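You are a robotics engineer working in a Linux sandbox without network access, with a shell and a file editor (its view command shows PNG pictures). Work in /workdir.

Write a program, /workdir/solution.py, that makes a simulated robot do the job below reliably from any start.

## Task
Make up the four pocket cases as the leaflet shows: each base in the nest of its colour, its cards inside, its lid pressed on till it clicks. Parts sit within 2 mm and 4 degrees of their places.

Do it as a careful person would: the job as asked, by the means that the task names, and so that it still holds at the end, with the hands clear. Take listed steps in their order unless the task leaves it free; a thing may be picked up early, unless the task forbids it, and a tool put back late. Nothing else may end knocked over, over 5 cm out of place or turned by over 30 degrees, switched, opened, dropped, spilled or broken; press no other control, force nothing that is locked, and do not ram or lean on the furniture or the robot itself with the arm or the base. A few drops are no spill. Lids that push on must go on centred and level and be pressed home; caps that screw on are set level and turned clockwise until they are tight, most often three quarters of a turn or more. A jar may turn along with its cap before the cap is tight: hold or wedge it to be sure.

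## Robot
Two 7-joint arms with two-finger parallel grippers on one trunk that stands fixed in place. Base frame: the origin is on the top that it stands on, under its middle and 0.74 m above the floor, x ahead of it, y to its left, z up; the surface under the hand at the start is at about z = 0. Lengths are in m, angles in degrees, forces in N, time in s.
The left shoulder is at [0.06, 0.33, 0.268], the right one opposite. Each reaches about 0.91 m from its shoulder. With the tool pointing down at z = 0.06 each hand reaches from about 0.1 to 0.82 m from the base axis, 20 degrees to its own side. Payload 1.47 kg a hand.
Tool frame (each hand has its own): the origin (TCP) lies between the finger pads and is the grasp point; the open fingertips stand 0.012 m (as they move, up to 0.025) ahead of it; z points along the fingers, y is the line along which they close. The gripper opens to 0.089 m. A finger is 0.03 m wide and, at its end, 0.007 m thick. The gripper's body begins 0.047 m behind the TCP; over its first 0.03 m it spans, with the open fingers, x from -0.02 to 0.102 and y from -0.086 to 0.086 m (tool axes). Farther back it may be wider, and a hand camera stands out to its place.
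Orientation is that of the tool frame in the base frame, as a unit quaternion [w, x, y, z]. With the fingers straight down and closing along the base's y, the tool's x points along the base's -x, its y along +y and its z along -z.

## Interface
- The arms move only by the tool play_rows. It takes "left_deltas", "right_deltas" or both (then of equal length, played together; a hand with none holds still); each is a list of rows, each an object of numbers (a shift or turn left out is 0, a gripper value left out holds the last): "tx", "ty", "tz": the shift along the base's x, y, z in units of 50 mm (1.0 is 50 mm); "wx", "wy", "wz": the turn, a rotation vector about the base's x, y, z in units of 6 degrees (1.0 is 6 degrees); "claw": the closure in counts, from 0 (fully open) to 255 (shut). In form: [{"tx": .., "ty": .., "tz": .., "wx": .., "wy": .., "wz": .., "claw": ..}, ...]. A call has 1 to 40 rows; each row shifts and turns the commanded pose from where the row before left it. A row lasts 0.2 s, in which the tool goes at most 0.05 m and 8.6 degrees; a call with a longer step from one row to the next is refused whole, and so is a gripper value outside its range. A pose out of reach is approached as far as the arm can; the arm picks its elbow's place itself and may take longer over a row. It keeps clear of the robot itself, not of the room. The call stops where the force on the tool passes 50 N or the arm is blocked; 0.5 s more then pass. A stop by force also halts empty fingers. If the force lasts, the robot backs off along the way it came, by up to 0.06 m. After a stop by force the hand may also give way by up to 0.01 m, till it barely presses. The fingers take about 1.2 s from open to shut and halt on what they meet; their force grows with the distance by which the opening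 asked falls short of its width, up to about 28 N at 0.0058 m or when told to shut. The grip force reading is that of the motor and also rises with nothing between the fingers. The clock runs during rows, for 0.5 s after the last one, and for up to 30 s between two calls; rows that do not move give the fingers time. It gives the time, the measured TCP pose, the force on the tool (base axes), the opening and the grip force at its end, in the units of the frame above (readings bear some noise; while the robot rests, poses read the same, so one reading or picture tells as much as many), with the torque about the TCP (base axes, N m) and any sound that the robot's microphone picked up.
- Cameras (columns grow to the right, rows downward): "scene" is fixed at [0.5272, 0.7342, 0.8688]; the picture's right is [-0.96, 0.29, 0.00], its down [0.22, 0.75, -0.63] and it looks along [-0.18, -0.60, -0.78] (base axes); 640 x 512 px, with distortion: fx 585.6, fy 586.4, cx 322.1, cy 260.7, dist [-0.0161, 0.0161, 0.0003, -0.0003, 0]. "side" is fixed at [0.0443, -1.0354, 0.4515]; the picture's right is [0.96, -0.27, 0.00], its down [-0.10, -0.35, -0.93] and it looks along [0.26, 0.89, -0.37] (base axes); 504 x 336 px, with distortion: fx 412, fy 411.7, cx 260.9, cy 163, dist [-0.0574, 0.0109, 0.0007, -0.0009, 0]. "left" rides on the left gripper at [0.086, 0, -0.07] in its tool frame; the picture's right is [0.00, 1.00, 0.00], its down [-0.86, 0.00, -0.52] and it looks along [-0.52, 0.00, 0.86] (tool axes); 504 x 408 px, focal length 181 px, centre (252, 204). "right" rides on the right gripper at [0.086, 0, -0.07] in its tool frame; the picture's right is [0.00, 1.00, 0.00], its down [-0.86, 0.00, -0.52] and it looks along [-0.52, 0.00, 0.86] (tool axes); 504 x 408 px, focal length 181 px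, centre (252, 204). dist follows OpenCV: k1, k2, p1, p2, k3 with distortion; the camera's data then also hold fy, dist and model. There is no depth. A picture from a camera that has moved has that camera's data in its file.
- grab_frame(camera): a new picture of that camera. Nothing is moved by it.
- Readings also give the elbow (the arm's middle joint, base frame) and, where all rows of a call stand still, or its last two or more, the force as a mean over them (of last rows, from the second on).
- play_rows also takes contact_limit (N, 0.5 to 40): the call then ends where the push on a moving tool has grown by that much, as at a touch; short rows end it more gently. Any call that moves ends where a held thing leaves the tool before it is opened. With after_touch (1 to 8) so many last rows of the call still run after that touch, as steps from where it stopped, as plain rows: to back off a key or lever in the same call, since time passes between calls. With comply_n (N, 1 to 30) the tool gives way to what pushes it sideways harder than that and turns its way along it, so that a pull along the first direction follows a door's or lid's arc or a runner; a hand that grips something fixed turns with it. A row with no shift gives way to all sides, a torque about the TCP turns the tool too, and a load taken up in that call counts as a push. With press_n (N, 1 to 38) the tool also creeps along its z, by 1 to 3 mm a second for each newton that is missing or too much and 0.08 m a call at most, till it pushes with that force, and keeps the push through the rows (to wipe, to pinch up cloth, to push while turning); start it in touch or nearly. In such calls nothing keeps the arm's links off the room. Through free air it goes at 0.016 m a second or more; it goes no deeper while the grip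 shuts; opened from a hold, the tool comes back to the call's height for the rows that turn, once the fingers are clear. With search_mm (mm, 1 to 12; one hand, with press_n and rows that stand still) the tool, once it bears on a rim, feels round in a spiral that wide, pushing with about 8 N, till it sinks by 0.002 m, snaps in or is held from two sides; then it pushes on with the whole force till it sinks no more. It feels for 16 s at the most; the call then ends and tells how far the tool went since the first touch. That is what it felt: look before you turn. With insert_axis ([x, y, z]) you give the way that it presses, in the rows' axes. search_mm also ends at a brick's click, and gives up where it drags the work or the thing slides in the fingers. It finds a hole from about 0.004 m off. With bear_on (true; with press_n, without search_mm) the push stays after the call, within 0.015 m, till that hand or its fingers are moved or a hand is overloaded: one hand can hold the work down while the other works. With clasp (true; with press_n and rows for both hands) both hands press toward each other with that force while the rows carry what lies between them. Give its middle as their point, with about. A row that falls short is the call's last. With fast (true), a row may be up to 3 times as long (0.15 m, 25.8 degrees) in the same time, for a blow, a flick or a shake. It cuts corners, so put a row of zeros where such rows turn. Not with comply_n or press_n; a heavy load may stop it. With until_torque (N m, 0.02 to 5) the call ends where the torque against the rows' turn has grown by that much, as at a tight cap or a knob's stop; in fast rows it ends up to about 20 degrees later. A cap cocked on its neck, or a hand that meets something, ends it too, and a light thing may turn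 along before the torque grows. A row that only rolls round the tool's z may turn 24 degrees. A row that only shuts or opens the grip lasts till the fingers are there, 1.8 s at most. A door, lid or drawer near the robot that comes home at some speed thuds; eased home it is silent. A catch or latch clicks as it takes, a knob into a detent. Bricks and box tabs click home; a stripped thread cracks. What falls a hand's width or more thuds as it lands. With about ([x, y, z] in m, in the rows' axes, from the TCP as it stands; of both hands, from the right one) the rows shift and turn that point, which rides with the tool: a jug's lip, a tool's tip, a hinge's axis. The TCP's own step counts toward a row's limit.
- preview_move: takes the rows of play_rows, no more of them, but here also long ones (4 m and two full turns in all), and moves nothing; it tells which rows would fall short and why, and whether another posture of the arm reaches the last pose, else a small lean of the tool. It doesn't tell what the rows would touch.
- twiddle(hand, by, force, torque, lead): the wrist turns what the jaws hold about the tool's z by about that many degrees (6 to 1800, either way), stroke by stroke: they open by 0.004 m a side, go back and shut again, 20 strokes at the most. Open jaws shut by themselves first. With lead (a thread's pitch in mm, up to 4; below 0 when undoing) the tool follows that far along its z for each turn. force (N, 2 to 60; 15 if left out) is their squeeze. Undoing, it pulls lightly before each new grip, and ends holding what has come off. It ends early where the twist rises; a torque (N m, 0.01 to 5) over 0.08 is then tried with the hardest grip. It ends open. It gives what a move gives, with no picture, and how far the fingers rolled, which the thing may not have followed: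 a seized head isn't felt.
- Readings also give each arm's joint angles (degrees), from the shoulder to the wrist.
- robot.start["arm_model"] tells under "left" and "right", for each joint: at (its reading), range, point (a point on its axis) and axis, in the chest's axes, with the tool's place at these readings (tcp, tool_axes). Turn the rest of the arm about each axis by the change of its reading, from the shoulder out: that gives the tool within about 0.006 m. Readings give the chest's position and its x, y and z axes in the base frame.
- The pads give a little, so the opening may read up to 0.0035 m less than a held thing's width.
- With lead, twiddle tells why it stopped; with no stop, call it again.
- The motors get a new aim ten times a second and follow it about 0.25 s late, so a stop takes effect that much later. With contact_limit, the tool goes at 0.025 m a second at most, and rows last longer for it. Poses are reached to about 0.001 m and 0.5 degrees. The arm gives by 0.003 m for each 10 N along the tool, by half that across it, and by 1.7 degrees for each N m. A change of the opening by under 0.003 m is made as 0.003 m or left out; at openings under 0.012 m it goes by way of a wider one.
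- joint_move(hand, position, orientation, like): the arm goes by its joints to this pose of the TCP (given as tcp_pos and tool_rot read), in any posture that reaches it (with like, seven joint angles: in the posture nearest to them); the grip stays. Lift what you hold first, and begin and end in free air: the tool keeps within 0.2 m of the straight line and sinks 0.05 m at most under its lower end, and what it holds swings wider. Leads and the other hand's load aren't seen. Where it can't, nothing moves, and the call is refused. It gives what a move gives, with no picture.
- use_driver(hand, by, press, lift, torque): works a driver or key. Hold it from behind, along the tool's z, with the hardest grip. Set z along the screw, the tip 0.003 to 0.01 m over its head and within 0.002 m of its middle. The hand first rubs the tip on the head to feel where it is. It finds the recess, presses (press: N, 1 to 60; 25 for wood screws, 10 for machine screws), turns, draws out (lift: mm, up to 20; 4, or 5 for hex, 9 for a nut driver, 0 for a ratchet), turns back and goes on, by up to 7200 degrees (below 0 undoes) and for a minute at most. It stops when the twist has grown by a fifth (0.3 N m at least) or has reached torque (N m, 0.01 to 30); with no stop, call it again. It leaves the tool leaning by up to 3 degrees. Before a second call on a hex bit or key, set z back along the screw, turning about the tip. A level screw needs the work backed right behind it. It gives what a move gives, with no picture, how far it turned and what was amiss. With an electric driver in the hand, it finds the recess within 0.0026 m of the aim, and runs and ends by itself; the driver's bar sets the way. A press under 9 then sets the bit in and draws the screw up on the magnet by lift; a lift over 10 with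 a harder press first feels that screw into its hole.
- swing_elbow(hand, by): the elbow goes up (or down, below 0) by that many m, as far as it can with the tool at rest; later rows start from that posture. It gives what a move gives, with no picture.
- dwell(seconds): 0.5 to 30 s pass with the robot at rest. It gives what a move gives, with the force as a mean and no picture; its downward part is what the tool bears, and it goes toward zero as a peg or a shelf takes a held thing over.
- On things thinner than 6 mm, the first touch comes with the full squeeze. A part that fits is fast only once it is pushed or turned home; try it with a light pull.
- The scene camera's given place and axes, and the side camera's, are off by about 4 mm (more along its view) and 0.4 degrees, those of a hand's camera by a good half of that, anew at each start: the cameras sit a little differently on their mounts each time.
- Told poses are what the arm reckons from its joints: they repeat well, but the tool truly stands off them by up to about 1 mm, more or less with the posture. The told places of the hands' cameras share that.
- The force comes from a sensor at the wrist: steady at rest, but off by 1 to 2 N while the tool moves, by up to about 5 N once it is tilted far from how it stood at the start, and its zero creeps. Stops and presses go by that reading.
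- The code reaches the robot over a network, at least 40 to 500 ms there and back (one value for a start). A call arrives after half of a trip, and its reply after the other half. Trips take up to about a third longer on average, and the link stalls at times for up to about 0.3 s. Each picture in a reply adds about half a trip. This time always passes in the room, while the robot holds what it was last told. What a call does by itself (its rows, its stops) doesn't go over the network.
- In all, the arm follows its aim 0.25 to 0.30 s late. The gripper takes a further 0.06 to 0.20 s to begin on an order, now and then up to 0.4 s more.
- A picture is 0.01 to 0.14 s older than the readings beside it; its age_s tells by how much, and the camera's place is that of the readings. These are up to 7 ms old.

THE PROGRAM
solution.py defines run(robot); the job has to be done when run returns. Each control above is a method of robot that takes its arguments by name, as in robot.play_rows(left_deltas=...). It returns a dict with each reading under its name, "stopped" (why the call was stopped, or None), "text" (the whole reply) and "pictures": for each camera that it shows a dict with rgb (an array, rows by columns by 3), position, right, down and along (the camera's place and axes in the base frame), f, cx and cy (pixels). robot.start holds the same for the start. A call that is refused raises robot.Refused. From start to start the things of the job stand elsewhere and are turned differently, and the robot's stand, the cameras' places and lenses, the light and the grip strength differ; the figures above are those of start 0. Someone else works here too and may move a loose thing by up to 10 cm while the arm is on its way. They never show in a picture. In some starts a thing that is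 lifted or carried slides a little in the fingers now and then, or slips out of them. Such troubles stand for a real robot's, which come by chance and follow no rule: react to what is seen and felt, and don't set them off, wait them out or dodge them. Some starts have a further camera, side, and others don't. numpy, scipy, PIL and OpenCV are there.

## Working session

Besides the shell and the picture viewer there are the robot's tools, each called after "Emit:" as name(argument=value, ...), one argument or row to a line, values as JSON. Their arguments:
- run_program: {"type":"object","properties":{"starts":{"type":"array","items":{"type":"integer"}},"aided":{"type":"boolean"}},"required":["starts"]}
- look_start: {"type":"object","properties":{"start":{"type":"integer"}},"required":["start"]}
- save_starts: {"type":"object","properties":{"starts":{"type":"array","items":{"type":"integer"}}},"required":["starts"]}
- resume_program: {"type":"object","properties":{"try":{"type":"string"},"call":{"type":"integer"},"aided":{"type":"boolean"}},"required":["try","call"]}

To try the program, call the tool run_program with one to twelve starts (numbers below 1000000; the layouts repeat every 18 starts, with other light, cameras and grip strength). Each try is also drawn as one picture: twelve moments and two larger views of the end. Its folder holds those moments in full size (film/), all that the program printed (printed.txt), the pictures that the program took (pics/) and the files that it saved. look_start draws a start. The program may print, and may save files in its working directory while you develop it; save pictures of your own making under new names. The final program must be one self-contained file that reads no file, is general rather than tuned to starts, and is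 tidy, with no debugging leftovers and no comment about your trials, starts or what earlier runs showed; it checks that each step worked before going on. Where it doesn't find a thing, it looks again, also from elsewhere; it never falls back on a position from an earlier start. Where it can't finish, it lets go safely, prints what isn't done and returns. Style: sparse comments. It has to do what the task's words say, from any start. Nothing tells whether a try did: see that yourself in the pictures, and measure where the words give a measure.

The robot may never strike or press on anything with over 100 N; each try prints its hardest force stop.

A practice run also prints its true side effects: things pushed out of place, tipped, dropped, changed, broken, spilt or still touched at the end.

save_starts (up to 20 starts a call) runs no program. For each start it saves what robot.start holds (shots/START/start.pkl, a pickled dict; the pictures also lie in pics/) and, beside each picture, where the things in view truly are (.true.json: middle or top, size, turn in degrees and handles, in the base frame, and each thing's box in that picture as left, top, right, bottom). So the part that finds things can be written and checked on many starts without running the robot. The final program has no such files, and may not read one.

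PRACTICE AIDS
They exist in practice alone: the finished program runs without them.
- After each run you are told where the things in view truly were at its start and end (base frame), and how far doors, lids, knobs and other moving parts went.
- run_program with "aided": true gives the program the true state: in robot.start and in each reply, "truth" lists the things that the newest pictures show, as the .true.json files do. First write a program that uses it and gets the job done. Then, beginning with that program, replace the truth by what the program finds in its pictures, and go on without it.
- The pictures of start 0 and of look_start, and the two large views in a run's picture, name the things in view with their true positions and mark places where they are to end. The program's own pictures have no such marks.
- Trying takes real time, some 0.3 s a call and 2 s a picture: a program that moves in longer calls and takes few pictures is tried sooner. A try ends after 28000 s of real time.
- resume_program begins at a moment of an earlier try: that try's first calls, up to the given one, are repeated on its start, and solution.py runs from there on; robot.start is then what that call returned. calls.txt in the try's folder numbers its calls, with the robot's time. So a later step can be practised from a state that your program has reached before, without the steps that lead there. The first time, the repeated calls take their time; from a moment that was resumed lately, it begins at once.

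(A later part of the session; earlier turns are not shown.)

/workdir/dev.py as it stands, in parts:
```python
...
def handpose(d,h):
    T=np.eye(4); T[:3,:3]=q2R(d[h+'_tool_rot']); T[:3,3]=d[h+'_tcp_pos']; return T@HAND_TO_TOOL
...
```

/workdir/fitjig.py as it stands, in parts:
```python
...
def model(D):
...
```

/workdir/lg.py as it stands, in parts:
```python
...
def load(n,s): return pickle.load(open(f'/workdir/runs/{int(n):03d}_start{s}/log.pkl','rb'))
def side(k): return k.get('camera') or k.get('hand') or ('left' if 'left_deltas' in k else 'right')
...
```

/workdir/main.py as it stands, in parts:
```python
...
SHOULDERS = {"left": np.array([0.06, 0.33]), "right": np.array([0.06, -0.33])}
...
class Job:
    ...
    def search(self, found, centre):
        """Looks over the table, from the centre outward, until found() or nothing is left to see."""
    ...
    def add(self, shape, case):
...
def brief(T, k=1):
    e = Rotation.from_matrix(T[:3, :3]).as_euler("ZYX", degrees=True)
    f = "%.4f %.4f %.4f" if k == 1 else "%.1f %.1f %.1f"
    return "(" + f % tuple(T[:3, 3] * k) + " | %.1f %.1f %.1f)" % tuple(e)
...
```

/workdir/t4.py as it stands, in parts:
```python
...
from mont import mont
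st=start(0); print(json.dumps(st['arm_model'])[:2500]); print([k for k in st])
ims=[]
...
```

```bash
cd /workdir; cat mock.py; cat dev.py; cat lg.py; cat show.py; cat build.py exp.py ed.py
```

```text
"""A rough offline stand-in for the robot, to shake out logic errors."""
from dev import *
WORLDS=pickle.load(open('/workdir/worlds.pkl','rb'))
RGB={RED:(150,18,18),BLUE:(20,45,140),GREEN:(25,100,45),BLACK:(18,18,18),WHITE:(205,205,200),YELLOW:(205,180,40),PINK:(205,130,160),TEAL:(50,165,160)}
def quad(x0,x1,y0,y1,z): return np.array([(x0,y0,z),(x1,y0,z),(x1,y1,z),(x0,y1,z)],float)
def boxfaces(l,w,z0,z1,col,l1=None,w1=None):
    a=quad(-l/2,l/2,-w/2,w/2,z0); b=quad(-(l1 or l)/2,(l1 or l)/2,-(w1 or w)/2,(w1 or w)/2,z1)
    return [(np.array([a[i],a[(i+1)%4],b[(i+1)%4],b[i]]),np.array(col)*(.62+.08*(i%2))) for i in range(4)]+[(b,np.array(col))]
def faces(shape,c):
    col=np.array(RGB[c],float); l,w,h=shape.size
    if shape is PACK: return boxfaces(l,w,0,h,col)+[(quad(*BAND_X,-w/2,w/2,h),(170,125,60))]
    if shape is LID: return boxfaces(l,w,0,.023,col)[:4]+boxfaces(l,w,.023,h,col*1.3,l-.006,w-.006)[:4]+[(quad(-l/2+.003,l/2-.003,-w/2+.003,w/2-.003,h),col)]
    inner=[(f[::-1],k*.8) for f,k in boxfaces(l-.0074,w-.0074,.0045,h,col)[:4]]
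    rim=boxfaces(l-.0042,w-.0042,h,h,col*1.2,l-.0074,w-.0074)[:4]
    return [(quad(-l/2+.002,l/2-.002,-w/2+.002,w/2-.002,.0045),col*.9)]+inner+boxfaces(l,w,0,.005,col)[:4]+boxfaces(l,w,.005,h,col,l-.0042,w-.0042)[:4]+rim
class Refused(Exception): pass
class Mock:
    Refused=Refused; offline=True
    def __init__(s,n,seed=0):
        w=WORLDS[n%36]; s.w=w; s.rng=np.random.default_rng(seed); s.t=0; s.cost=0; s.hits=0
        s.parts=[dict(name=k,shape=tshape(k),c=CN[k.split()[0]],T=tpose(t),hand=None) for k,t in w['th'].items() if k!='leaflet']
        s.T={h:T.copy() for h,T in w['hands'].items()}; s.op={h:.0888 for h in s.T}; s.mount={h:s.rng.normal(size=6)*slack(2,2,2,.25,.25,.25) for h in s.T}
        s.tw={h:180+(1 if h=='left' else -1)*w['joints'][h][6] for h in s.T}; s.tw={h:s.twist(h,s.T[h],s.tw[h]) for h in s.T}
        s.bench=Bench(w['jig'],w['leaf']); s.hook=None
        s.start=s.reply(); s.start['pictures']={h:s.render(h) for h in s.T}
    def twist(s,h,T,was):
        wr=T[:2,3]+WRIST*T[:2,2]-SHOULDERS[h]; t=heading(T)-np.degrees(np.arctan2(wr[1],wr[0])); return was+wrap(t-was)
    def ok(s,h,T,tw,was):
        wr=T[:3,3]+WRIST*T[:3,2]-np.r_[SHOULDERS[h],.268]
        o='left' if h=='right' else 'right'
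        return np.linalg.norm(wr)<.705 and np.linalg.norm(wr[:2])>.178 and (abs(tw-180)<168 or abs(tw-180)<=abs(was-180)+1) and clearance(transform(T,hand_points(.07)),ROBOT_BOXES)>.003 and np.linalg.norm(T[:2,3]-s.T[o][:2,3])>.17
    def reply(s,**k):
        d=dict(stopped=None,text='',time_s=s.t,pictures={}); d.update(k)
        for h,T in s.T.items():
            d[h+'_tcp_pos']=(T[:3,3]).round(4).tolist(); d[h+'_tool_rot']=np.roll(Rotation.from_matrix((T@HAND_TO_TOOL)[:3,:3]).as_quat(),1).round(3).tolist()
            d[h+'_opening']=s.op[h]; d[h+'_joint angles']=[0,0,0,0,0,0,round((s.tw[h]-180)*(1 if h=='left' else -1),1)]; d[h+'_ft_force']=[0,0,0]
        return d
    def step(s,T,r):
        T=T.copy(); T[:3,3]+=np.array([r.get(k,0) for k in('tx','ty','tz')])*.05
        T[:3,:3]=Rotation.from_rotvec(np.array([r.get(k,0) for k in('wx','wy','wz')])*6,degrees=True).as_matrix()@T[:3,:3]; return T
    def preview_move(s,left_deltas=None,right_deltas=None):
        h='left' if left_deltas else 'right'; rows=left_deltas or right_deltas; T=s.T[h]; tw=s.tw[h]; s.cost+=.7
        assert len(rows)<=40
        for i,r in enumerate(rows):
            T=s.step(T,r); was=tw; tw=s.twist(h,T,tw)
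            if not s.ok(h,T,tw,was): return dict(text=f'would fall short row {i}/{len(rows)}')
        return dict(text='every row is in reach')
    def rest(s,p):
        J=s.w['jig']; R=relative(J,p['T']); z=0
        if clearance(transform(p['T'],part_points(p['shape']))*(1,1,0),[Box(J,JIG_SIZE)])<0:
            z=.014
            for x,y in NESTS.values():
                if abs(R[0,3]-x)<.0012 and abs(R[1,3]-y)<.0012 and abs(wrap(heading(R),180))<1.5: z=.01
        for q in s.parts:
            if q is not p and not q['hand'] and clearance(transform(p['T'],part_points(p['shape']))*(1,1,0),[Box(q['T'],q['shape'].size)])<0.0 or (q is not p and apart(q['T'],p['T'])<.01):
                top=q['T'][2,3]+q['shape'].size[2]
                if apart(q['T'],p['T'])<(.001 if p['shape'] is PACK else .0022) and p['shape'] is not BASE: top=.0145 if p['shape'] is PACK else .016
                z=max(z,top)
        return z
    def play_rows(s,left_deltas=None,right_deltas=None,contact_limit=None,**kw):
        h='left' if left_deltas else 'right'; rows=left_deltas or right_deltas; s.cost+=1.2+.05*len(rows); s.t+=.5
        assert 1<=len(rows)<=40
        for r in rows:
            assert np.linalg.norm([r.get(k,0) for k in('tx','ty','tz')])<=1 and np.linalg.norm([r.get(k,0) for k in('wx','wy','wz')])*6<=8.6,r
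        for r in rows:
            s.t+=.2
            held=next((p for p in s.parts if p['hand']==h),None)
            if 'claw' in r:
                want=.0888*(1-r['claw']/255)
                if held and want>s.op[h]:
                    z=s.rest(held); 
                    if held['T'][2,3]-z>.003: print('MOCK drop',held['name'])
                    held['hand']=None; held['T']=frame(*held['T'][:2,3],z,heading(held['T'])); held=None
                elif want<s.op[h] and not held:
                    for p in s.parts:
                        R=relative(s.T[h],p['T'])
                        if abs(R[1,3])<.02 and apart(s.T[h],p['T'])<.065 and s.T[h][2,3]-.025<p['T'][2,3]+p['shape'].size[2] and want<p['shape'].grip<s.op[h] and abs(wrap(heading(s.T[h])-heading(p['T']),180))<25:
                            p['T']=frame(*(p['T'][:3,3]-R[1,3]*s.T[h][:3,1]),heading(p['T'])+wrap(heading(s.T[h])-heading(p['T']),180)); p['hand']=h; p['rel']=relative(s.T[h],p['T']); held=p
                s.op[h]=held['shape'].grip if held else want
            T=s.step(s.T[h],r); tw=s.twist(h,T,s.tw[h])
            if not s.ok(h,T,tw,s.tw[h]): print('MOCK fell short',h,brief(T)); return s.reply(stopped='short')
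            s.T[h]=T; s.tw[h]=tw
            if s.hook: 
                o=s.hook(s,h,held)
                if o: return s.reply(stopped=o)
            pts=transform(T,hand_points(s.op[h]))
            boxes=[Box(p['T'],p['shape'].size) for p in s.parts if p is not held]+s.bench.leaflet+[s.bench.wall,Box(s.w['jig'],JIG_SIZE),Box(frame(),(4,4,0))]
            if clearance(pts,boxes)<-.0005:
                if contact_limit and not held:
                    while clearance(transform(s.T[h],hand_points(s.op[h])),boxes)<0: s.T[h]=raised(s.T[h],.0005)
                    lid=next((p for p in s.parts if p['shape'] is LID and apart(p['T'],T)<.03 and abs(p['T'][2,3]-.016)<.001 and not p.get('snap')),None)
                    if lid and contact_limit>20: lid['snap']=True; return s.reply(stopped='force changed',heard='snap')
                    return s.reply(stopped='force changed')
                s.hits+=1; print('MOCK hand hits',h,brief(T),[i for i,b in enumerate(boxes) if clearance(pts,[b])<0])
            if held:
                held['T']=T@held['rel']; sink=s.rest(held)-held['T'][2,3]
                if sink>.0004:
                    if not contact_limit: s.hits+=1; print('MOCK load hits',held['name'],brief(held['T'])); continue
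                    s.T[h]=raised(T,sink); held['T']=s.T[h]@held['rel']
                    snap=contact_limit>10 and held['shape'] is LID and abs(held['T'][2,3]-.016)<.001
                    held['snap']=held.get('snap') or snap
                    return s.reply(stopped='force changed',**({'heard':'snap'} if snap else {}))
        return s.reply()
    def swing_elbow(s,hand,by): return s.reply()
    def grab_frame(s,camera): s.cost+=2; return dict(pictures={camera:s.render(camera)})
    def render(s,h):
        told=s.T[h]@frame(*CAMERA_PLACE,pitch=-CAMERA_TILT)@frame(yaw=90,roll=180); C=told@from_vector(s.mount[h]); Ci=np.linalg.inv(C); K=3
        im=np.full((408*K,504*K,3),(110,105,85),np.uint8)
        def draw(P,col,cull=True):
            Q=transform(Ci,P)
            if cull and np.cross(Q[1]-Q[0],Q[2]-Q[1])@Q[0]>0: return
            out=[]
            for a,b in zip(Q,np.roll(Q,-1,0)):
                if a[2]>.01: out.append(a)
                if (a[2]>.01)!=(b[2]>.01): out.append(a+(b-a)*(.01-a[2])/(b[2]-a[2]))
            if len(out)<3: return
            Q=np.array(out); u=(Q[:,:2]/Q[:,2:]*181+(252,204))*K-.5
            cv2.fillConvexPoly(im,np.round(u*16).astype(np.int32),tuple(float(min(v,255)) for v in col),cv2.LINE_8,4)
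        J=s.w['jig']
        draw(transform(J,quad(-.75,.405,-1.,1.,0)),(100,75,57))
        for f,c in boxfaces(.248,.216,0,.014,(170,160,125)): draw(transform(J,f),c)
        a=np.linspace(0,6.283,40)[:-1]
        for c,(x,y) in NESTS.items():
            draw(transform(J,quad(x-.0503,x+.0503,y-.0303,y+.0303,.014)),(150,141,110))
            draw(transform(J,np.c_[x+DOT_RADIUS*np.cos(a),y+DOT_RADIUS*np.sin(a),0*a+.01]),RGB[c]); y=np.sign(y)*STRIPE_Y
            draw(transform(J,quad(x-.04,x+.04,y-.006,y+.006,.014)),RGB[c])
        objs=[(s.w['leaf']@frame(pitch=30),[(np.array([(0,.21,0),(0,-.21,0),(0,-.21,.306),(0,.21,.306)]),(200,200,195))],0)]
        objs+=[(frame(*p),boxfaces(.075,.075,0,.3,(230,230,225)),0) for p in SHOULDERS.values()]+[(frame(),boxfaces(.08,.08,0,.11,(30,30,32)),0)]
        objs+=[(p['T'],faces(p['shape'],p['c']),(1 if p['T'][2,3]>.012 else 0)+(p['shape'] is LID and p['T'][2,3]>.012)+3*bool(p['hand'])) for p in s.parts]
        for T,F,_ in sorted(objs,key=lambda o:(o[2],-np.linalg.norm(o[0][:3,3]-C[:3,3]))):
            for f,c in F: draw(transform(T,f),c)
        for sd in(-1,1):
            for f,c in boxfaces(.03,.007,0,.05,(15,15,15)): draw(transform(s.T[h]@frame(0,sd*(s.op[h]/2+.0035),-fingertip(s.op[h])),f),c)
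        im=cv2.GaussianBlur(cv2.resize(im,(504,408),interpolation=cv2.INTER_AREA).astype('f4'),(0,0),.6)
        im=np.clip(im+s.rng.normal(size=im.shape)*1.5,0,255).astype('u1')
        return dict(rgb=im,position=told[:3,3],right=told[:3,0],down=told[:3,1],along=told[:3,2],f=181.,cx=252.,cy=204.)
    def verdict(s):
        bad=[]
        for p in s.parts:
            case=p['c'] if p['c'] in NESTS else next(k for k,v in CARDS.items() if v==p['c'])
            R=relative(s.w['jig']@frame(*NESTS[case],p['shape'].seat),p['T'])
            if np.linalg.norm(R[:3,3])>.002 or abs(wrap(heading(R),360 if p['shape'] is PACK else 180))>4 or (p['shape'] is LID and not p.get('snap')): bad.append(p['name'])
        return bad
if __name__=='__main__':
    import io,contextlib,traceback
    quiet=len(sys.argv)>2
    for n in map(int,sys.argv[1:]):
        m=Mock(n); t=time.time(); buf=io.StringIO()
        with contextlib.redirect_stdout(buf if quiet else sys.stdout):
            try: run(m)
            except Exception: traceback.print_exc(file=sys.stdout)
        if quiet:
            open(f'/tmp/mock{n}.txt','w').write(buf.getvalue())
            for l in [l for l in buf.getvalue().splitlines() if not l.startswith('[') and 'made up' not in l][:8]: print('   ',l[:170])
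        print('layout',n,'bad',m.verdict(),'hits',m.hits,'calls',len(LOG),'est %.0fs'%m.cost,'robot %.0fs'%m.t,'cpu %.0fs'%(time.time()-t),'looks',buf.getvalue().count('lookout'),'relocs',buf.getvalue().count('==')-12,flush=True)
import sys,pickle,glob,json,time,types,os
import numpy as np,cv2
from build import build
_s=build(True)
if not os.path.exists('/workdir/main.py') or open('/workdir/main.py').read()!=_s: open('/workdir/main.py','w').write(_s)
import main
from main import *
from util import start,truth,q2R
from mont import mont
PAL=np.array([(255,0,255),(60,60,60),(60,80,110),(170,200,200),(0,120,220),(0,0,255),(255,0,0),(0,160,0),(0,0,0),(255,255,255),(0,255,255),(200,150,255),(220,220,0)],np.uint8)
def handpose(d,h):
    T=np.eye(4); T[:3,:3]=q2R(d[h+'_tool_rot']); T[:3,3]=d[h+'_tcp_pos']; return T@HAND_TO_TOOL
def mkview(d,h,p,mount=np.zeros(6),table=None): return View(p,handpose(d,h),d[h+'_opening'],mount,table)
def canvas(v,k=2,gamma=1): return cv2.resize((255*(v.rgb[:,:,::-1]/255)**gamma).astype('u1'),None,fx=k,fy=k,interpolation=cv2.INTER_CUBIC)
def dots(im,v,X,k=2,col=(0,255,255),r=14):
    for u in v.project(X):
        if abs(u).max()<2000: cv2.circle(im,tuple(np.round((u+.5)*k*16-8).astype(int)),r,col,-1,cv2.LINE_AA,4)
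    return im
def drawpart(im,v,T,shape,k=2,col=(0,255,255)): return dots(im,v,transform(T,part_edges(shape,relative(T,v.camera)[:3,3])[:,:3]),k,col)
CN={v:k for k,v in COLOUR_NAMES.items()}
def tpose(t): return frame(t['centre'][0],t['centre'][1],t['foot_top_z'][0],t['yaw']+90)
def tshape(n): return BASE if 'base' in n else LID if 'lid' in n else PACK
def calib(L,ks,verbose=True):
    mount=np.zeros(6); S=[]; J=None
    for k in ks:
        v=mkview(*L[k],mount)
        if J is None: J=find_jig([v])
        f=fit_edges([v],J,jig_edges,slack(5,5,5,1,1,1),(4,3,2,1.5))
        S.append((v.told,relative(v.camera,f.pose),f.information)); J,mount=calibrate(S,J,mount)
        if verbose: print(k,round(f.support,2),J[:2,3].round(4),round(heading(J),2),(mount/slack(1,1,1,1,1,1)).round(2))
    if verbose:
        for t,s,_ in S: print((to_vector(relative(J,t@from_vector(mount)@s))/slack(1,1,1,1,1,1)).round(2))
    return J,mount
from dev import *
def load(n,s): return pickle.load(open(f'/workdir/runs/{int(n):03d}_start{s}/log.pkl','rb'))
def side(k): return k.get('camera') or k.get('hand') or ('left' if 'left_deltas' in k else 'right')
class _R: 
    def __init__(s,st): s.start=st
def frames(st,L):
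    """(call number, readings, hand, picture, truth)"""
    last=st; out=[]
    for i,(n,k,o) in enumerate(L,1):
        if isinstance(o,str): continue
        if n=='grab_frame': out.append((i,last,k['camera'],o['pictures'][k['camera']],{t['name']:t for t in o.get('truth',[])}))
        elif 'left_tcp_pos' in o and n!='preview_move': last=o
    return out
def heldname(d,h,th):
    if not .045<d[h+'_opening']<.0615: return None
    c=[(np.linalg.norm(np.subtract(t['centre'],d[h+'_tcp_pos'])),n) for n,t in th.items()]
    return min(c)[1] if c and min(c)[0]<.05 else None
import sys,re,glob
f=glob.glob(f'/workdir/runs/{int(sys.argv[1]):03d}_start{sys.argv[2]}/printed.txt')[0] if len(sys.argv[1])<4 else sys.argv[1]
lo,hi=(int(sys.argv[3]),int(sys.argv[4])) if len(sys.argv)>4 else (0,1e9)
skip=sys.argv[5] if len(sys.argv)>5 else 'above|calib|things'
n=0;prev=[]
def flush():
    global prev
    if prev:
        import collections
        print('      previews:',dict(collections.Counter(prev))); prev=[]
for l in open(f):
    m=re.match(r'\[(\d+) \d+\]',l)
    if m: n=int(m.group(1))
    if not lo<=n<=hi: continue
    if 'preview:' in l:
        m=re.search(r'(left|right).*\(row (\d+): ([^;]*)',l)
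        prev.append(m.group(1)[0]+m.group(2)+' '+m.group(3).replace('the arm would meet the ','').replace(' at its end (1 is at the shoulder)','')[:18] if m else l[-30:]); continue
    if re.search(skip,l) or re.search(r'hand\) F None',l): continue
    flush()
    l=re.sub(r'-?0\.0 -?0\.0\)',')',l); l=l.replace('0.0000','0'); l=re.sub(r'^\[(\d+) \d+\]',r'\1',l)
    print(l.rstrip()[:175])
flush()
import sys,glob,re
def build(debug):
    s=''.join(open(f).read()+('\n' if i else '\n') for i,f in enumerate(sorted(glob.glob('/workdir/src/[a-y]_*.py')))).rstrip()+'\n'
    if debug: return s+open('/workdir/src/z_dev.py').read()
    return ''.join(l for l in s.splitlines(True) if not l.rstrip().endswith('#D'))
if __name__=='__main__': open('/workdir/solution.py','w').write(build(len(sys.argv)<2 or sys.argv[1]!='final'))
import sys
from build import build
open('/workdir/solution.py','w').write(build(True)+'\n'+open(sys.argv[1]).read())
def sub(f,*pairs):
    p='/workdir/'+f; s=open(p).read()
    for a,b in zip(pairs[::2],pairs[1::2]):
        assert s.count(a)==1,(s.count(a),a)
        s=s.replace(a,b)
    open(p,'w').write(s)
```

View /workdir/start0/pics/000_scene.png

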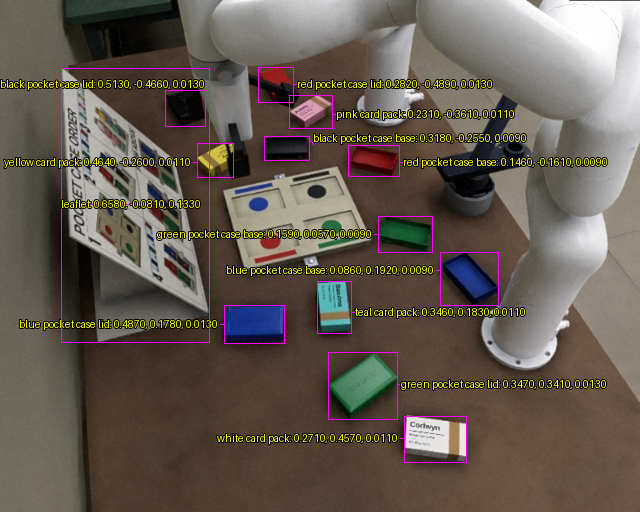

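```bash
cd /workdir; python3 show.py 12 2 0 2000 'above|calib|things|hover|shut|in hand|down|lookout' | cut -c1-150 | head -70
```

```text
34 == base red
35 plan right (0.1130 -0.0700 0.0001 | -92.4 ) grip (0.0110 0 0.0293 | 0.0 ) 0.075 turn 180 ev -1.94 w 2.1 [ 78.08   0.25 189.54]
38 plan right (0.1143 -0.0718 -0.0001 | 87.4 ) grip (-0.0110 0 0.0293 | 180.0 ) 0.075 turn 0 ev -5.06 w 3.4 [ 77.72   0.25 189.69]
51 == base black
52 plan right (0.4085 -0.1732 -0.0001 | -125.7 ) grip (0 0 0.0293 | 0.0 ) 0.075 turn 0 ev -2.77 w 2.5 [ 24.23   0.38 210.09]
55 plan right (0.4078 -0.1744 -0.0001 | -125.6 ) grip (0 0 0.0293 | 0.0 ) 0.075 turn 0 ev -6.97 w 3.8 [ 24.1    0.38 210.34]
66 == base blue
67 plan right (0.2141 0.2277 0 | -2.5 ) grip (0 0 0.0293 | 0.0 ) 0.075 turn 0 ev -4.72 w 1.6 [ 74.56   0.58 282.99]
70 plan right (0.2145 0.2291 -0.0001 | 177.0 ) grip (0 0 0.0293 | 180.0 ) 0.075 turn 180 ev -8.37 w 3.2 [ 74.55   0.58 282.47]
81 == base green
82 plan right (0.4089 0.2042 -0 | 147.9 ) grip (0 0 0.0293 | 180.0 ) 0.075 turn 180 ev -2.56 w 1.2 [ 56.85   0.64 271.02]
85 plan right (0.4196 0.2254 0 | 147.9 ) grip (0 0 0.0293 | 180.0 ) 0.075 turn 180 ev -6.62 w 3.9 [ 57.08   0.66 270.79]
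88 plan right (0.4206 0.2259 -0.0003 | 148.0 ) grip (0 0 0.0293 | 180.0 ) 0.075 turn 180 ev -10.70 w 3.8 [ 57.03   0.66 270.95]
green base: it didn't go in
      previews: {'r5 other arm': 32}
128 real time 177 cpu 16
The red case still lacks its card pack, lid.
The blue case still lacks its card pack, lid.
The green case still lacks its base, card pack, lid.
The black case still lacks its card pack, lid.
```

```bash
cd /workdir; python3 - <<'E'
from lg import *
st,L=load(12,2)
print(json.dumps(st['arm_model'])[:2500])
import collections
c=collections.Counter()
import re
for s in (12,1,2,3):
    st,L=load(12,s)
    for n,k,o in L:
        if n=='preview_move' and not isinstance(o,str):
            c[re.sub(r'[-\d.]+','#',o['text'])[:420]]+=1
for t,n in c.most_common(14): print(n,t)
E
```

```text
{"left": {"at": [39.19, -16.8, -14.83, 121.95, -4.39, 74.35, -153.83], "range": [[-175.0, 175.0], [-116.0, 118.0], [-175.0, 175.0], [-3.0, 181.0], [-175.0, 175.0], [-95.0, 178.0], [-175.0, 175.0]], "point": [[0.06, 0.33, 0.0], [0.06, 0.33, 0.0], [-0.0056, 0.3835, 0.2805], [0.0405, 0.3632, 0.2952], [0.3579, 0.214, 0.2773], [0.3579, 0.214, 0.2773], [0.4261, 0.1804, 0.1803]], "axis": [[0.0, 0.0, -1.0], [0.6319, 0.775, 0.0], [0.224, -0.1826, -0.9573], [0.421, 0.904, -0.0739], [-0.8643, 0.4246, 0.2696], [0.4408, 0.8976, -0.0002], [0.0, 0.0003, 1.0]], "slides": [false, false, false, false, false, false, false], "tcp": [0.4261, 0.1804, 0.0305], "tool_axes": [[-1.0, -0.0002, 0.0], [-0.0002, 1.0, -0.0003], [0.0, -0.0003, -1.0]]}, "right": {"at": [82.95, -22.08, -50.36, 120.56, -17.42, 74.66, -140.54], "range": [[-175.0, 175.0], [-116.0, 118.0], [-175.0, 175.0], [-3.0, 181.0], [-175.0, 175.0], [-95.0, 178.0], [-175.0, 175.0]], "point": [[0.06, -0.33, 0.0], [0.06, -0.33, 0.0], [0.0465, -0.4393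, 0.2716], [0.0904, -0.4134, 0.2841], [0.3752, -0.2088, 0.2648], [0.3752, -0.2088, 0.2648], [0.4337, -0.1605, 0.1677]], "axis": [[0.0, 0.0, 1.0], [-0.9924, 0.1227, 0.0], [-0.0461, -0.373, 0.9267], [-0.5455, 0.7865, 0.2894], [0.744, 0.6134, -0.2648], [-0.636, 0.7717, 0.0008], [-0.0007, 0.0004, -1.0]], "slides": [false, false, false, false, false, false, false], "tcp": [0.4336, -0.1604, 0.0179], "tool_axes": [[-1.0, -0.0005, 0.0007], [-0.0005, 1.0, 0.0004], [-0.0007, 0.0004, -1.0]]}}
361 every row is in reach
205 left hand would fall short: row #, #, #, # (row #: the arm would meet the other arm; short by # m and # degrees; another posture of the arm reaches the last pose)
182 left hand would fall short: row #, #, # (row #: the arm would meet the other arm; short by # m and # degrees; another posture of the arm reaches the last pose)
109 left hand would fall short: row #, # (row #: the arm would meet the other arm; short by # m and # degrees; no clear posture reaches the last pose from here; it does with the tool turned by [#, #, #] degrees about the base axes)
100 left hand would fall short: row #, #, #, #, # (row #: the arm would meet the other arm; short by # m and # degrees; another posture of the arm reaches the last pose)
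60 left hand would fall short: row #, #, #, #, #, # (row #: the arm would meet the other arm; short by # m and # degrees; another posture of the arm reaches the last pose)
50 left hand would fall short: row # (row #: the arm would meet the other arm; short by # m and # degrees; no clear posture reaches the last pose from here; it does with the tool turned by [#, #, #] degrees about the base axes)
44 left hand would fall short: row #, #, #, #, #, #, # (row #: the arm would meet the other arm; short by # m and # degrees; another posture of the arm reaches the last pose)
40 right hand would fall short: row #, #, #, # (row #: joint # at its end (# is at the shoulder); short by # m and # degrees; another posture of the arm reaches the last pose)
35 right hand would fall short: row # (row #: the arm would meet the other arm; short by # m and # degrees; no clear posture reaches the last pose from here; it does with the tool turned by [#, #, #] degrees about the base axes)
32 left hand would fall short: row #, #, # (row #: the arm would meet the other arm; short by # m and # degrees; no clear posture reaches the last pose from here; it does with the tool turned by [#, #, #] degrees about the base axes)
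25 left hand would fall short: row #, #, #, #, #, #, #, #, #, #, #, #, #, #, #, #, #, #, # (row #: the arm would meet the other arm; short by # m and # degrees; no clear posture reaches the last pose from here; it does with the tool turned by [#, #, #] degrees about the base axes)
18 left hand would fall short: row #, #, #, #, #, #, #, #, #, #, # (row #: the arm would meet the other arm; short by # m and # degrees; another posture of the arm reaches the last pose)
16 left hand would fall short: row #, #, #, #, #, #, #, #, #, #, #, # (row #: the arm would meet the other arm; short by # m and # degrees; no clear posture reaches the last pose from here; it does with the tool turned by [#, #, #] degrees about the base axes)
```

```bash
cd /workdir; cat > pv.py <<'E'
from lg import *
import re
def fk(model,q,chest=(0,0,.268)):
    T=np.eye(4); pts=[]
    for at,p,a,v in zip(model['at'],model['point'],model['axis'],q):
        p=np.array(p); pts.append(T[:3,:3]@p+T[:3,3]); R=Rotation.from_rotvec(np.array(a)/np.linalg.norm(a)*(v-at),degrees=True).as_matrix()
        S=np.eye(4); S[:3,:3]=R; S[:3,3]=p-R@p; T=T@S
    pts.append(T[:3,:3]@model['tcp']+T[:3,3])
    return np.array(pts)+chest
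def previews(r,s):
    st,L=load(r,s); last=st; out=[]
    for i,(n,k,o) in enumerate(L,1):
        if isinstance(o,str): continue
        if n=='preview_move':
            h=side(k); T=handpose(last,h); P=[]
            for row in k[h+'_deltas']:
                T=T.copy(); T[:3,3]+=np.array([row.get(x,0) for x in('tx','ty','tz')])*.05
                T[:3,:3]=Rotation.from_rotvec(np.array([row.get(x,0) for x in('wx','wy','wz')])*6,degrees=True).as_matrix()@T[:3,:3]; P.append(T)
            m=re.search(r'short: row ([\d, ]+)\(row (\d+): ([^;]*)',o['text'])
            out.append(dict(i=i,h=h,last=last,P=np.array(P),bad=[int(x) for x in re.findall(r'\d+',m.group(1))] if m else [],first=int(m.group(2)) if m else None,why=m.group(3) if m else None,model=st['arm_model'],text=o['text']))
        elif 'left_tcp_pos' in o: last=o
    return out
if __name__=='__main__':
  for s in (2,12,1,3):
    seen=set()
    for p in previews(12,s):
        if p['why'] and 'other' in p['why']:
            h=p['h']; o='left' if h=='right' else 'right'; T=p['P'][p['first']-1]
            key=tuple((T[:2,3]/.04).round())+(h,)
            if key in seen: continue
            seen.add(key)
            F=fk(p['model'][o],p['last'][o+'_joint angles'])
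            print(s,p['i'],h,'row',p['first'],'/',len(p['P']),brief(T),'| other j2 %.0f elbow'%p['last'][o+'_joint angles'][1],F[3].round(2),'tcp',F[7].round(2),'dcol %.3f'%np.linalg.norm(T[:2,3]-SHOULDERS[o]))
E
python3 pv.py | sed 's/ 0.0 0.0)/)/' | cut -c1-190 | head -60
```

```text
2 97 right row 5 / 7 (0.2104 0.2402 0.0700 | 0.3 0.2 0.0) | other j2 -36 elbow [-0.    0.22  0.54] tcp [0.12 0.62 0.25] dcol 0.175
2 98 right row 5 / 7 (0.1504 0.2102 0.0700 | 0.3 0.2 0.0) | other j2 -36 elbow [-0.    0.22  0.54] tcp [0.12 0.62 0.25] dcol 0.150
2 100 right row 5 / 7 (0.0904 0.1502 0.0700 | 0.3 0.2 0.0) | other j2 -36 elbow [-0.    0.22  0.54] tcp [0.12 0.62 0.25] dcol 0.182
2 103 right row 5 / 7 (0.1203 0.1802 0.0700 | -29.7 0.2 0.0) | other j2 -36 elbow [-0.    0.22  0.54] tcp [0.12 0.62 0.25] dcol 0.162
12 310 left row 1 / 14 (0.1031 -0.1850 0.0721 | 97.8 7.5 0.1) | other j2 -36 elbow [-0.01 -0.22  0.54] tcp [ 0.12 -0.62  0.25] dcol 0.151
12 333 left row 2 / 14 (0.1203 -0.1729 0.0737 | 90.7 -0.0 0.3) | other j2 -36 elbow [-0.01 -0.22  0.54] tcp [ 0.12 -0.62  0.25] dcol 0.168
1 81 right row 7 / 19 (0.1518 0.1997 0.0744 | 132.2 0.1 0.0) | other j2 -35 elbow [0.01 0.21 0.54] tcp [0.12 0.62 0.25] dcol 0.159
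1 187 left row 8 / 20 (0.1311 -0.1942 0.0820 | 124.2 -0.1 0.1) | other j2 -36 elbow [-0.02 -0.22  0.53] tcp [ 0.12 -0.62  0.25] dcol 0.153
1 200 left row 17 / 19 (0.1453 -0.1887 0.0825 | -48.2 -0.1 0.1) | other j2 -36 elbow [-0.02 -0.22  0.53] tcp [ 0.12 -0.62  0.25] dcol 0.165
1 211 left row 1 / 14 (0.1193 -0.1762 0.0788 | 124.0 7.7 -0.1) | other j2 -36 elbow [-0.02 -0.22  0.53] tcp [ 0.12 -0.62  0.25] dcol 0.165
1 365 left row 6 / 20 (0.1419 -0.1558 0.1294 | 142.8 0.0 -0.1) | other j2 -35 elbow [ 0.   -0.22  0.54] tcp [ 0.12 -0.62  0.25] dcol 0.193
1 391 left row 3 / 20 (0.0739 -0.1736 0.0759 | 67.5 10.5 -0.2) | other j2 -35 elbow [ 0.   -0.22  0.54] tcp [ 0.12 -0.62  0.25] dcol 0.157
1 464 left row 5 / 20 (0.1469 -0.1297 0.1594 | 63.7 -0.1 0.1) | other j2 -38 elbow [-0.04 -0.23  0.53] tcp [ 0.12 -0.62  0.25] dcol 0.218
1 582 left row 12 / 19 (0.0782 -0.1373 0.0799 | -7.3 4.4 0.1) | other j2 -38 elbow [-0.04 -0.23  0.53] tcp [ 0.12 -0.62  0.25] dcol 0.194
3 384 left row 15 / 17 (0.0954 -0.2019 0.0744 | -173.0 -14.9 0.1) | other j2 -37 elbow [-0.03 -0.23  0.53] tcp [ 0.12 -0.62  0.25] dcol 0.133
3 410 left row 3 / 16 (0.1025 -0.1832 0.0806 | 0.6 7.6 0.0) | other j2 -37 elbow [-0.04 -0.23  0.53] tcp [ 0.12 -0.62  0.25] dcol 0.153
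3 412 left row 4 / 20 (0.1189 -0.1510 0.2200 | 60.2 20.0 0.0) | other j2 -37 elbow [-0.04 -0.23  0.53] tcp [ 0.12 -0.62  0.25] dcol 0.188
```

```bash
cd /workdir; for s in 2 12 1; do grep -hE "above|  down|==|pressed|hover" runs/012_start$s/printed.txt | sed -E 's/^\[[0-9]+ [0-9]+\] +//' | awk '/==/{n=$0} /hover/{h=$0} /above/{a=$0} /down/{print substr(n,4,18), a, $0}' | sed 's/above//; s/down//' | head -14; done
```

```text
base red  (0.2 0.3 7.3 | 0.0 0.1 0.2)  (-0.3 0.1 -0.2 | 0.0 0.1 0.1)
base black  (-0.3 -0.2 7.9 | -0.2 -0.3 -0.2)  (-0.0 0.3 -0.9 | -0.1 -0.1 -0.2)
base blue  (0.3 0.2 8.3 | 0.2 -0.0 -0.0)  (0.2 0.5 -0.8 | 0.2 -0.0 -0.0)
base green  (0.4 -0.3 8.0 | 0.2 0.2 -0.0)  (0.4 0.2 3.6 | 0.2 0.2 -0.2)
base black  (0.6 -0.0 8.2 | -0.1 0.2 -0.1)  (-0.1 -0.1 2.8 | -0.1 0.2 0.0)
base black  (0.1 0.1 7.6 | -0.0 0.0 -0.0)  (-0.3 -0.1 3.1 | -0.0 0.0 -0.0)
base black  (0.1 -0.5 8.0 | -0.0 0.0 0.0)  (-0.1 0.0 -0.5 | 0.1 0.0 0.0)
base red  (-0.0 -0.4 8.4 | -0.2 -0.1 -0.2)  (0.0 -0.6 3.9 | -0.2 -0.2 -0.2)
base red  (0.0 -0.4 7.9 | 0.0 0.0 -0.0)  (-0.3 -0.5 3.8 | 0.0 -0.1 -0.0)
base red  (-0.5 -0.6 7.8 | -0.3 -0.1 -0.2)  (-0.4 -0.5 4.2 | -0.2 -0.2 -0.1)
base red  (0.1 0.7 8.1 | 0.1 0.1 0.1)  (-0.3 -0.3 -0.4 | 0.1 -0.0 -0.0)
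base blue  (0.1 -0.4 7.4 | -0.2 -0.1 0.2)  (-0.2 -0.6 -0.7 | -0.2 -0.0 0.2)
base green  (0.2 -0.4 8.5 | 0.1 0.0 0.1)  (-0.7 0.1 -0.5 | 0.1 0.0 -0.0)
card pack black  (-0.1 0.2 16.9 | -0.1 0.2 0.0)  (0.1 -0.6 0.3 | -0.2 0.0 0.0)
card pack green  (-0.4 -0.0 16.2 | -0.0 0.1 0.1)  (-0.3 -0.4 0.0 | -0.0 -0.0 0.1)
card pack blue  (-0.1 -0.1 16.6 | -0.1 -0.4 -0.3)  (-0.1 -0.5 0.3 | 0.0 -0.2 -0.2)
card pack red  (0.2 0.2 16.7 | -0.1 0.0 -0.2)  (-0.5 0.3 0.3 | -0.1 0.0 -0.2)
lid blue  (0.3 0.7 25.9 | -0.2 0.1 0.0)  (0.1 0.4 1.2 | -0.2 0.1 0.0)
base red  (0.3 0.3 7.9 | 0.2 0.2 -0.2)  (-0.1 0.4 2.9 | 0.2 0.2 -0.2)
base red  (0.1 0.2 7.9 | -0.2 0.3 0.0)  (-0.3 -0.2 -0.3 | -0.2 0.2 0.0)
base black  (0.2 -0.1 8.1 | -0.1 0.1 0.1)  (-0.4 -0.3 -0.8 | -0.1 0.1 0.1)
base blue  (-0.2 -0.4 7.8 | -0.3 0.2 0.1)  (-0.1 0.1 -0.5 | -0.3 0.0 0.1)
base green  (-0.1 0.2 8.6 | 0.2 -0.0 0.1)  (-0.6 0.2 3.4 | 0.1 -0.0 0.1)
base green  (0.2 -0.2 7.5 | -0.0 -0.1 0.3)  (0.1 0.3 -0.4 | -0.0 -0.1 0.2)
card pack black  (0.1 0.0 16.3 | 0.2 0.0 -0.1)  (-0.3 0.4 0.1 | 0.2 0.0 0.0)
card pack red  (0.1 -0.7 16.5 | 0.3 -0.2 0.1)  (-0.0 -0.5 0.0 | 0.3 -0.2 0.1)
card pack blue  (-0.2 0.0 17.3 | 0.1 0.1 0.3)  (-0.1 0.1 -0.4 | 0.1 -0.0 0.2)
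lid red  (-1.0 0.1 25.8 | -0.1 0.2 0.0)  (-0.8 -0.4 0.5 | -0.1 0.1 0.0)
lid black  (0.5 0.1 26.0 | -0.0 -0.1 -0.2)  (0.5 0.3 0.6 | -0.0 -0.1 -0.2)
lid blue  (-0.4 0.3 26.0 | -0.2 0.0 0.2)  (-0.3 0.2 7.2 | -0.2 0.0 0.2)
lid blue  (0.4 0.1 25.9 | 0.3 -0.0 -0.1)  (-0.2 0.3 0.6 | 0.3 -0.0 0.0)
```

```bash
cd /workdir; python3 - <<'E'
import cv2,numpy as np,glob
ims=[]
for s in range(18):
    f=glob.glob(f'shots/{s}/pics/*side.png')
    if f: 
        im=cv2.resize(cv2.imread(f[0]),(378,252),interpolation=cv2.INTER_AREA); cv2.putText(im,str(s),(5,20),0,.7,(0,255,255),2); ims.append(im)
for s in range(18):
    f=glob.glob(f'shots/{s}/pics/*scene.png')
    im=cv2.resize(cv2.imread(f[0]),(378,252),interpolation=cv2.INTER_AREA); cv2.putText(im,str(s),(5,20),0,.7,(0,255,255),2); ims.append(im)
print(len(ims))
while len(ims)%5: ims.append(ims[0]*0)
cv2.imwrite('a.png',np.vstack([np.hstack(ims[i:i+5]) for i in range(0,len(ims),5)]))
E
```

```text
36
```

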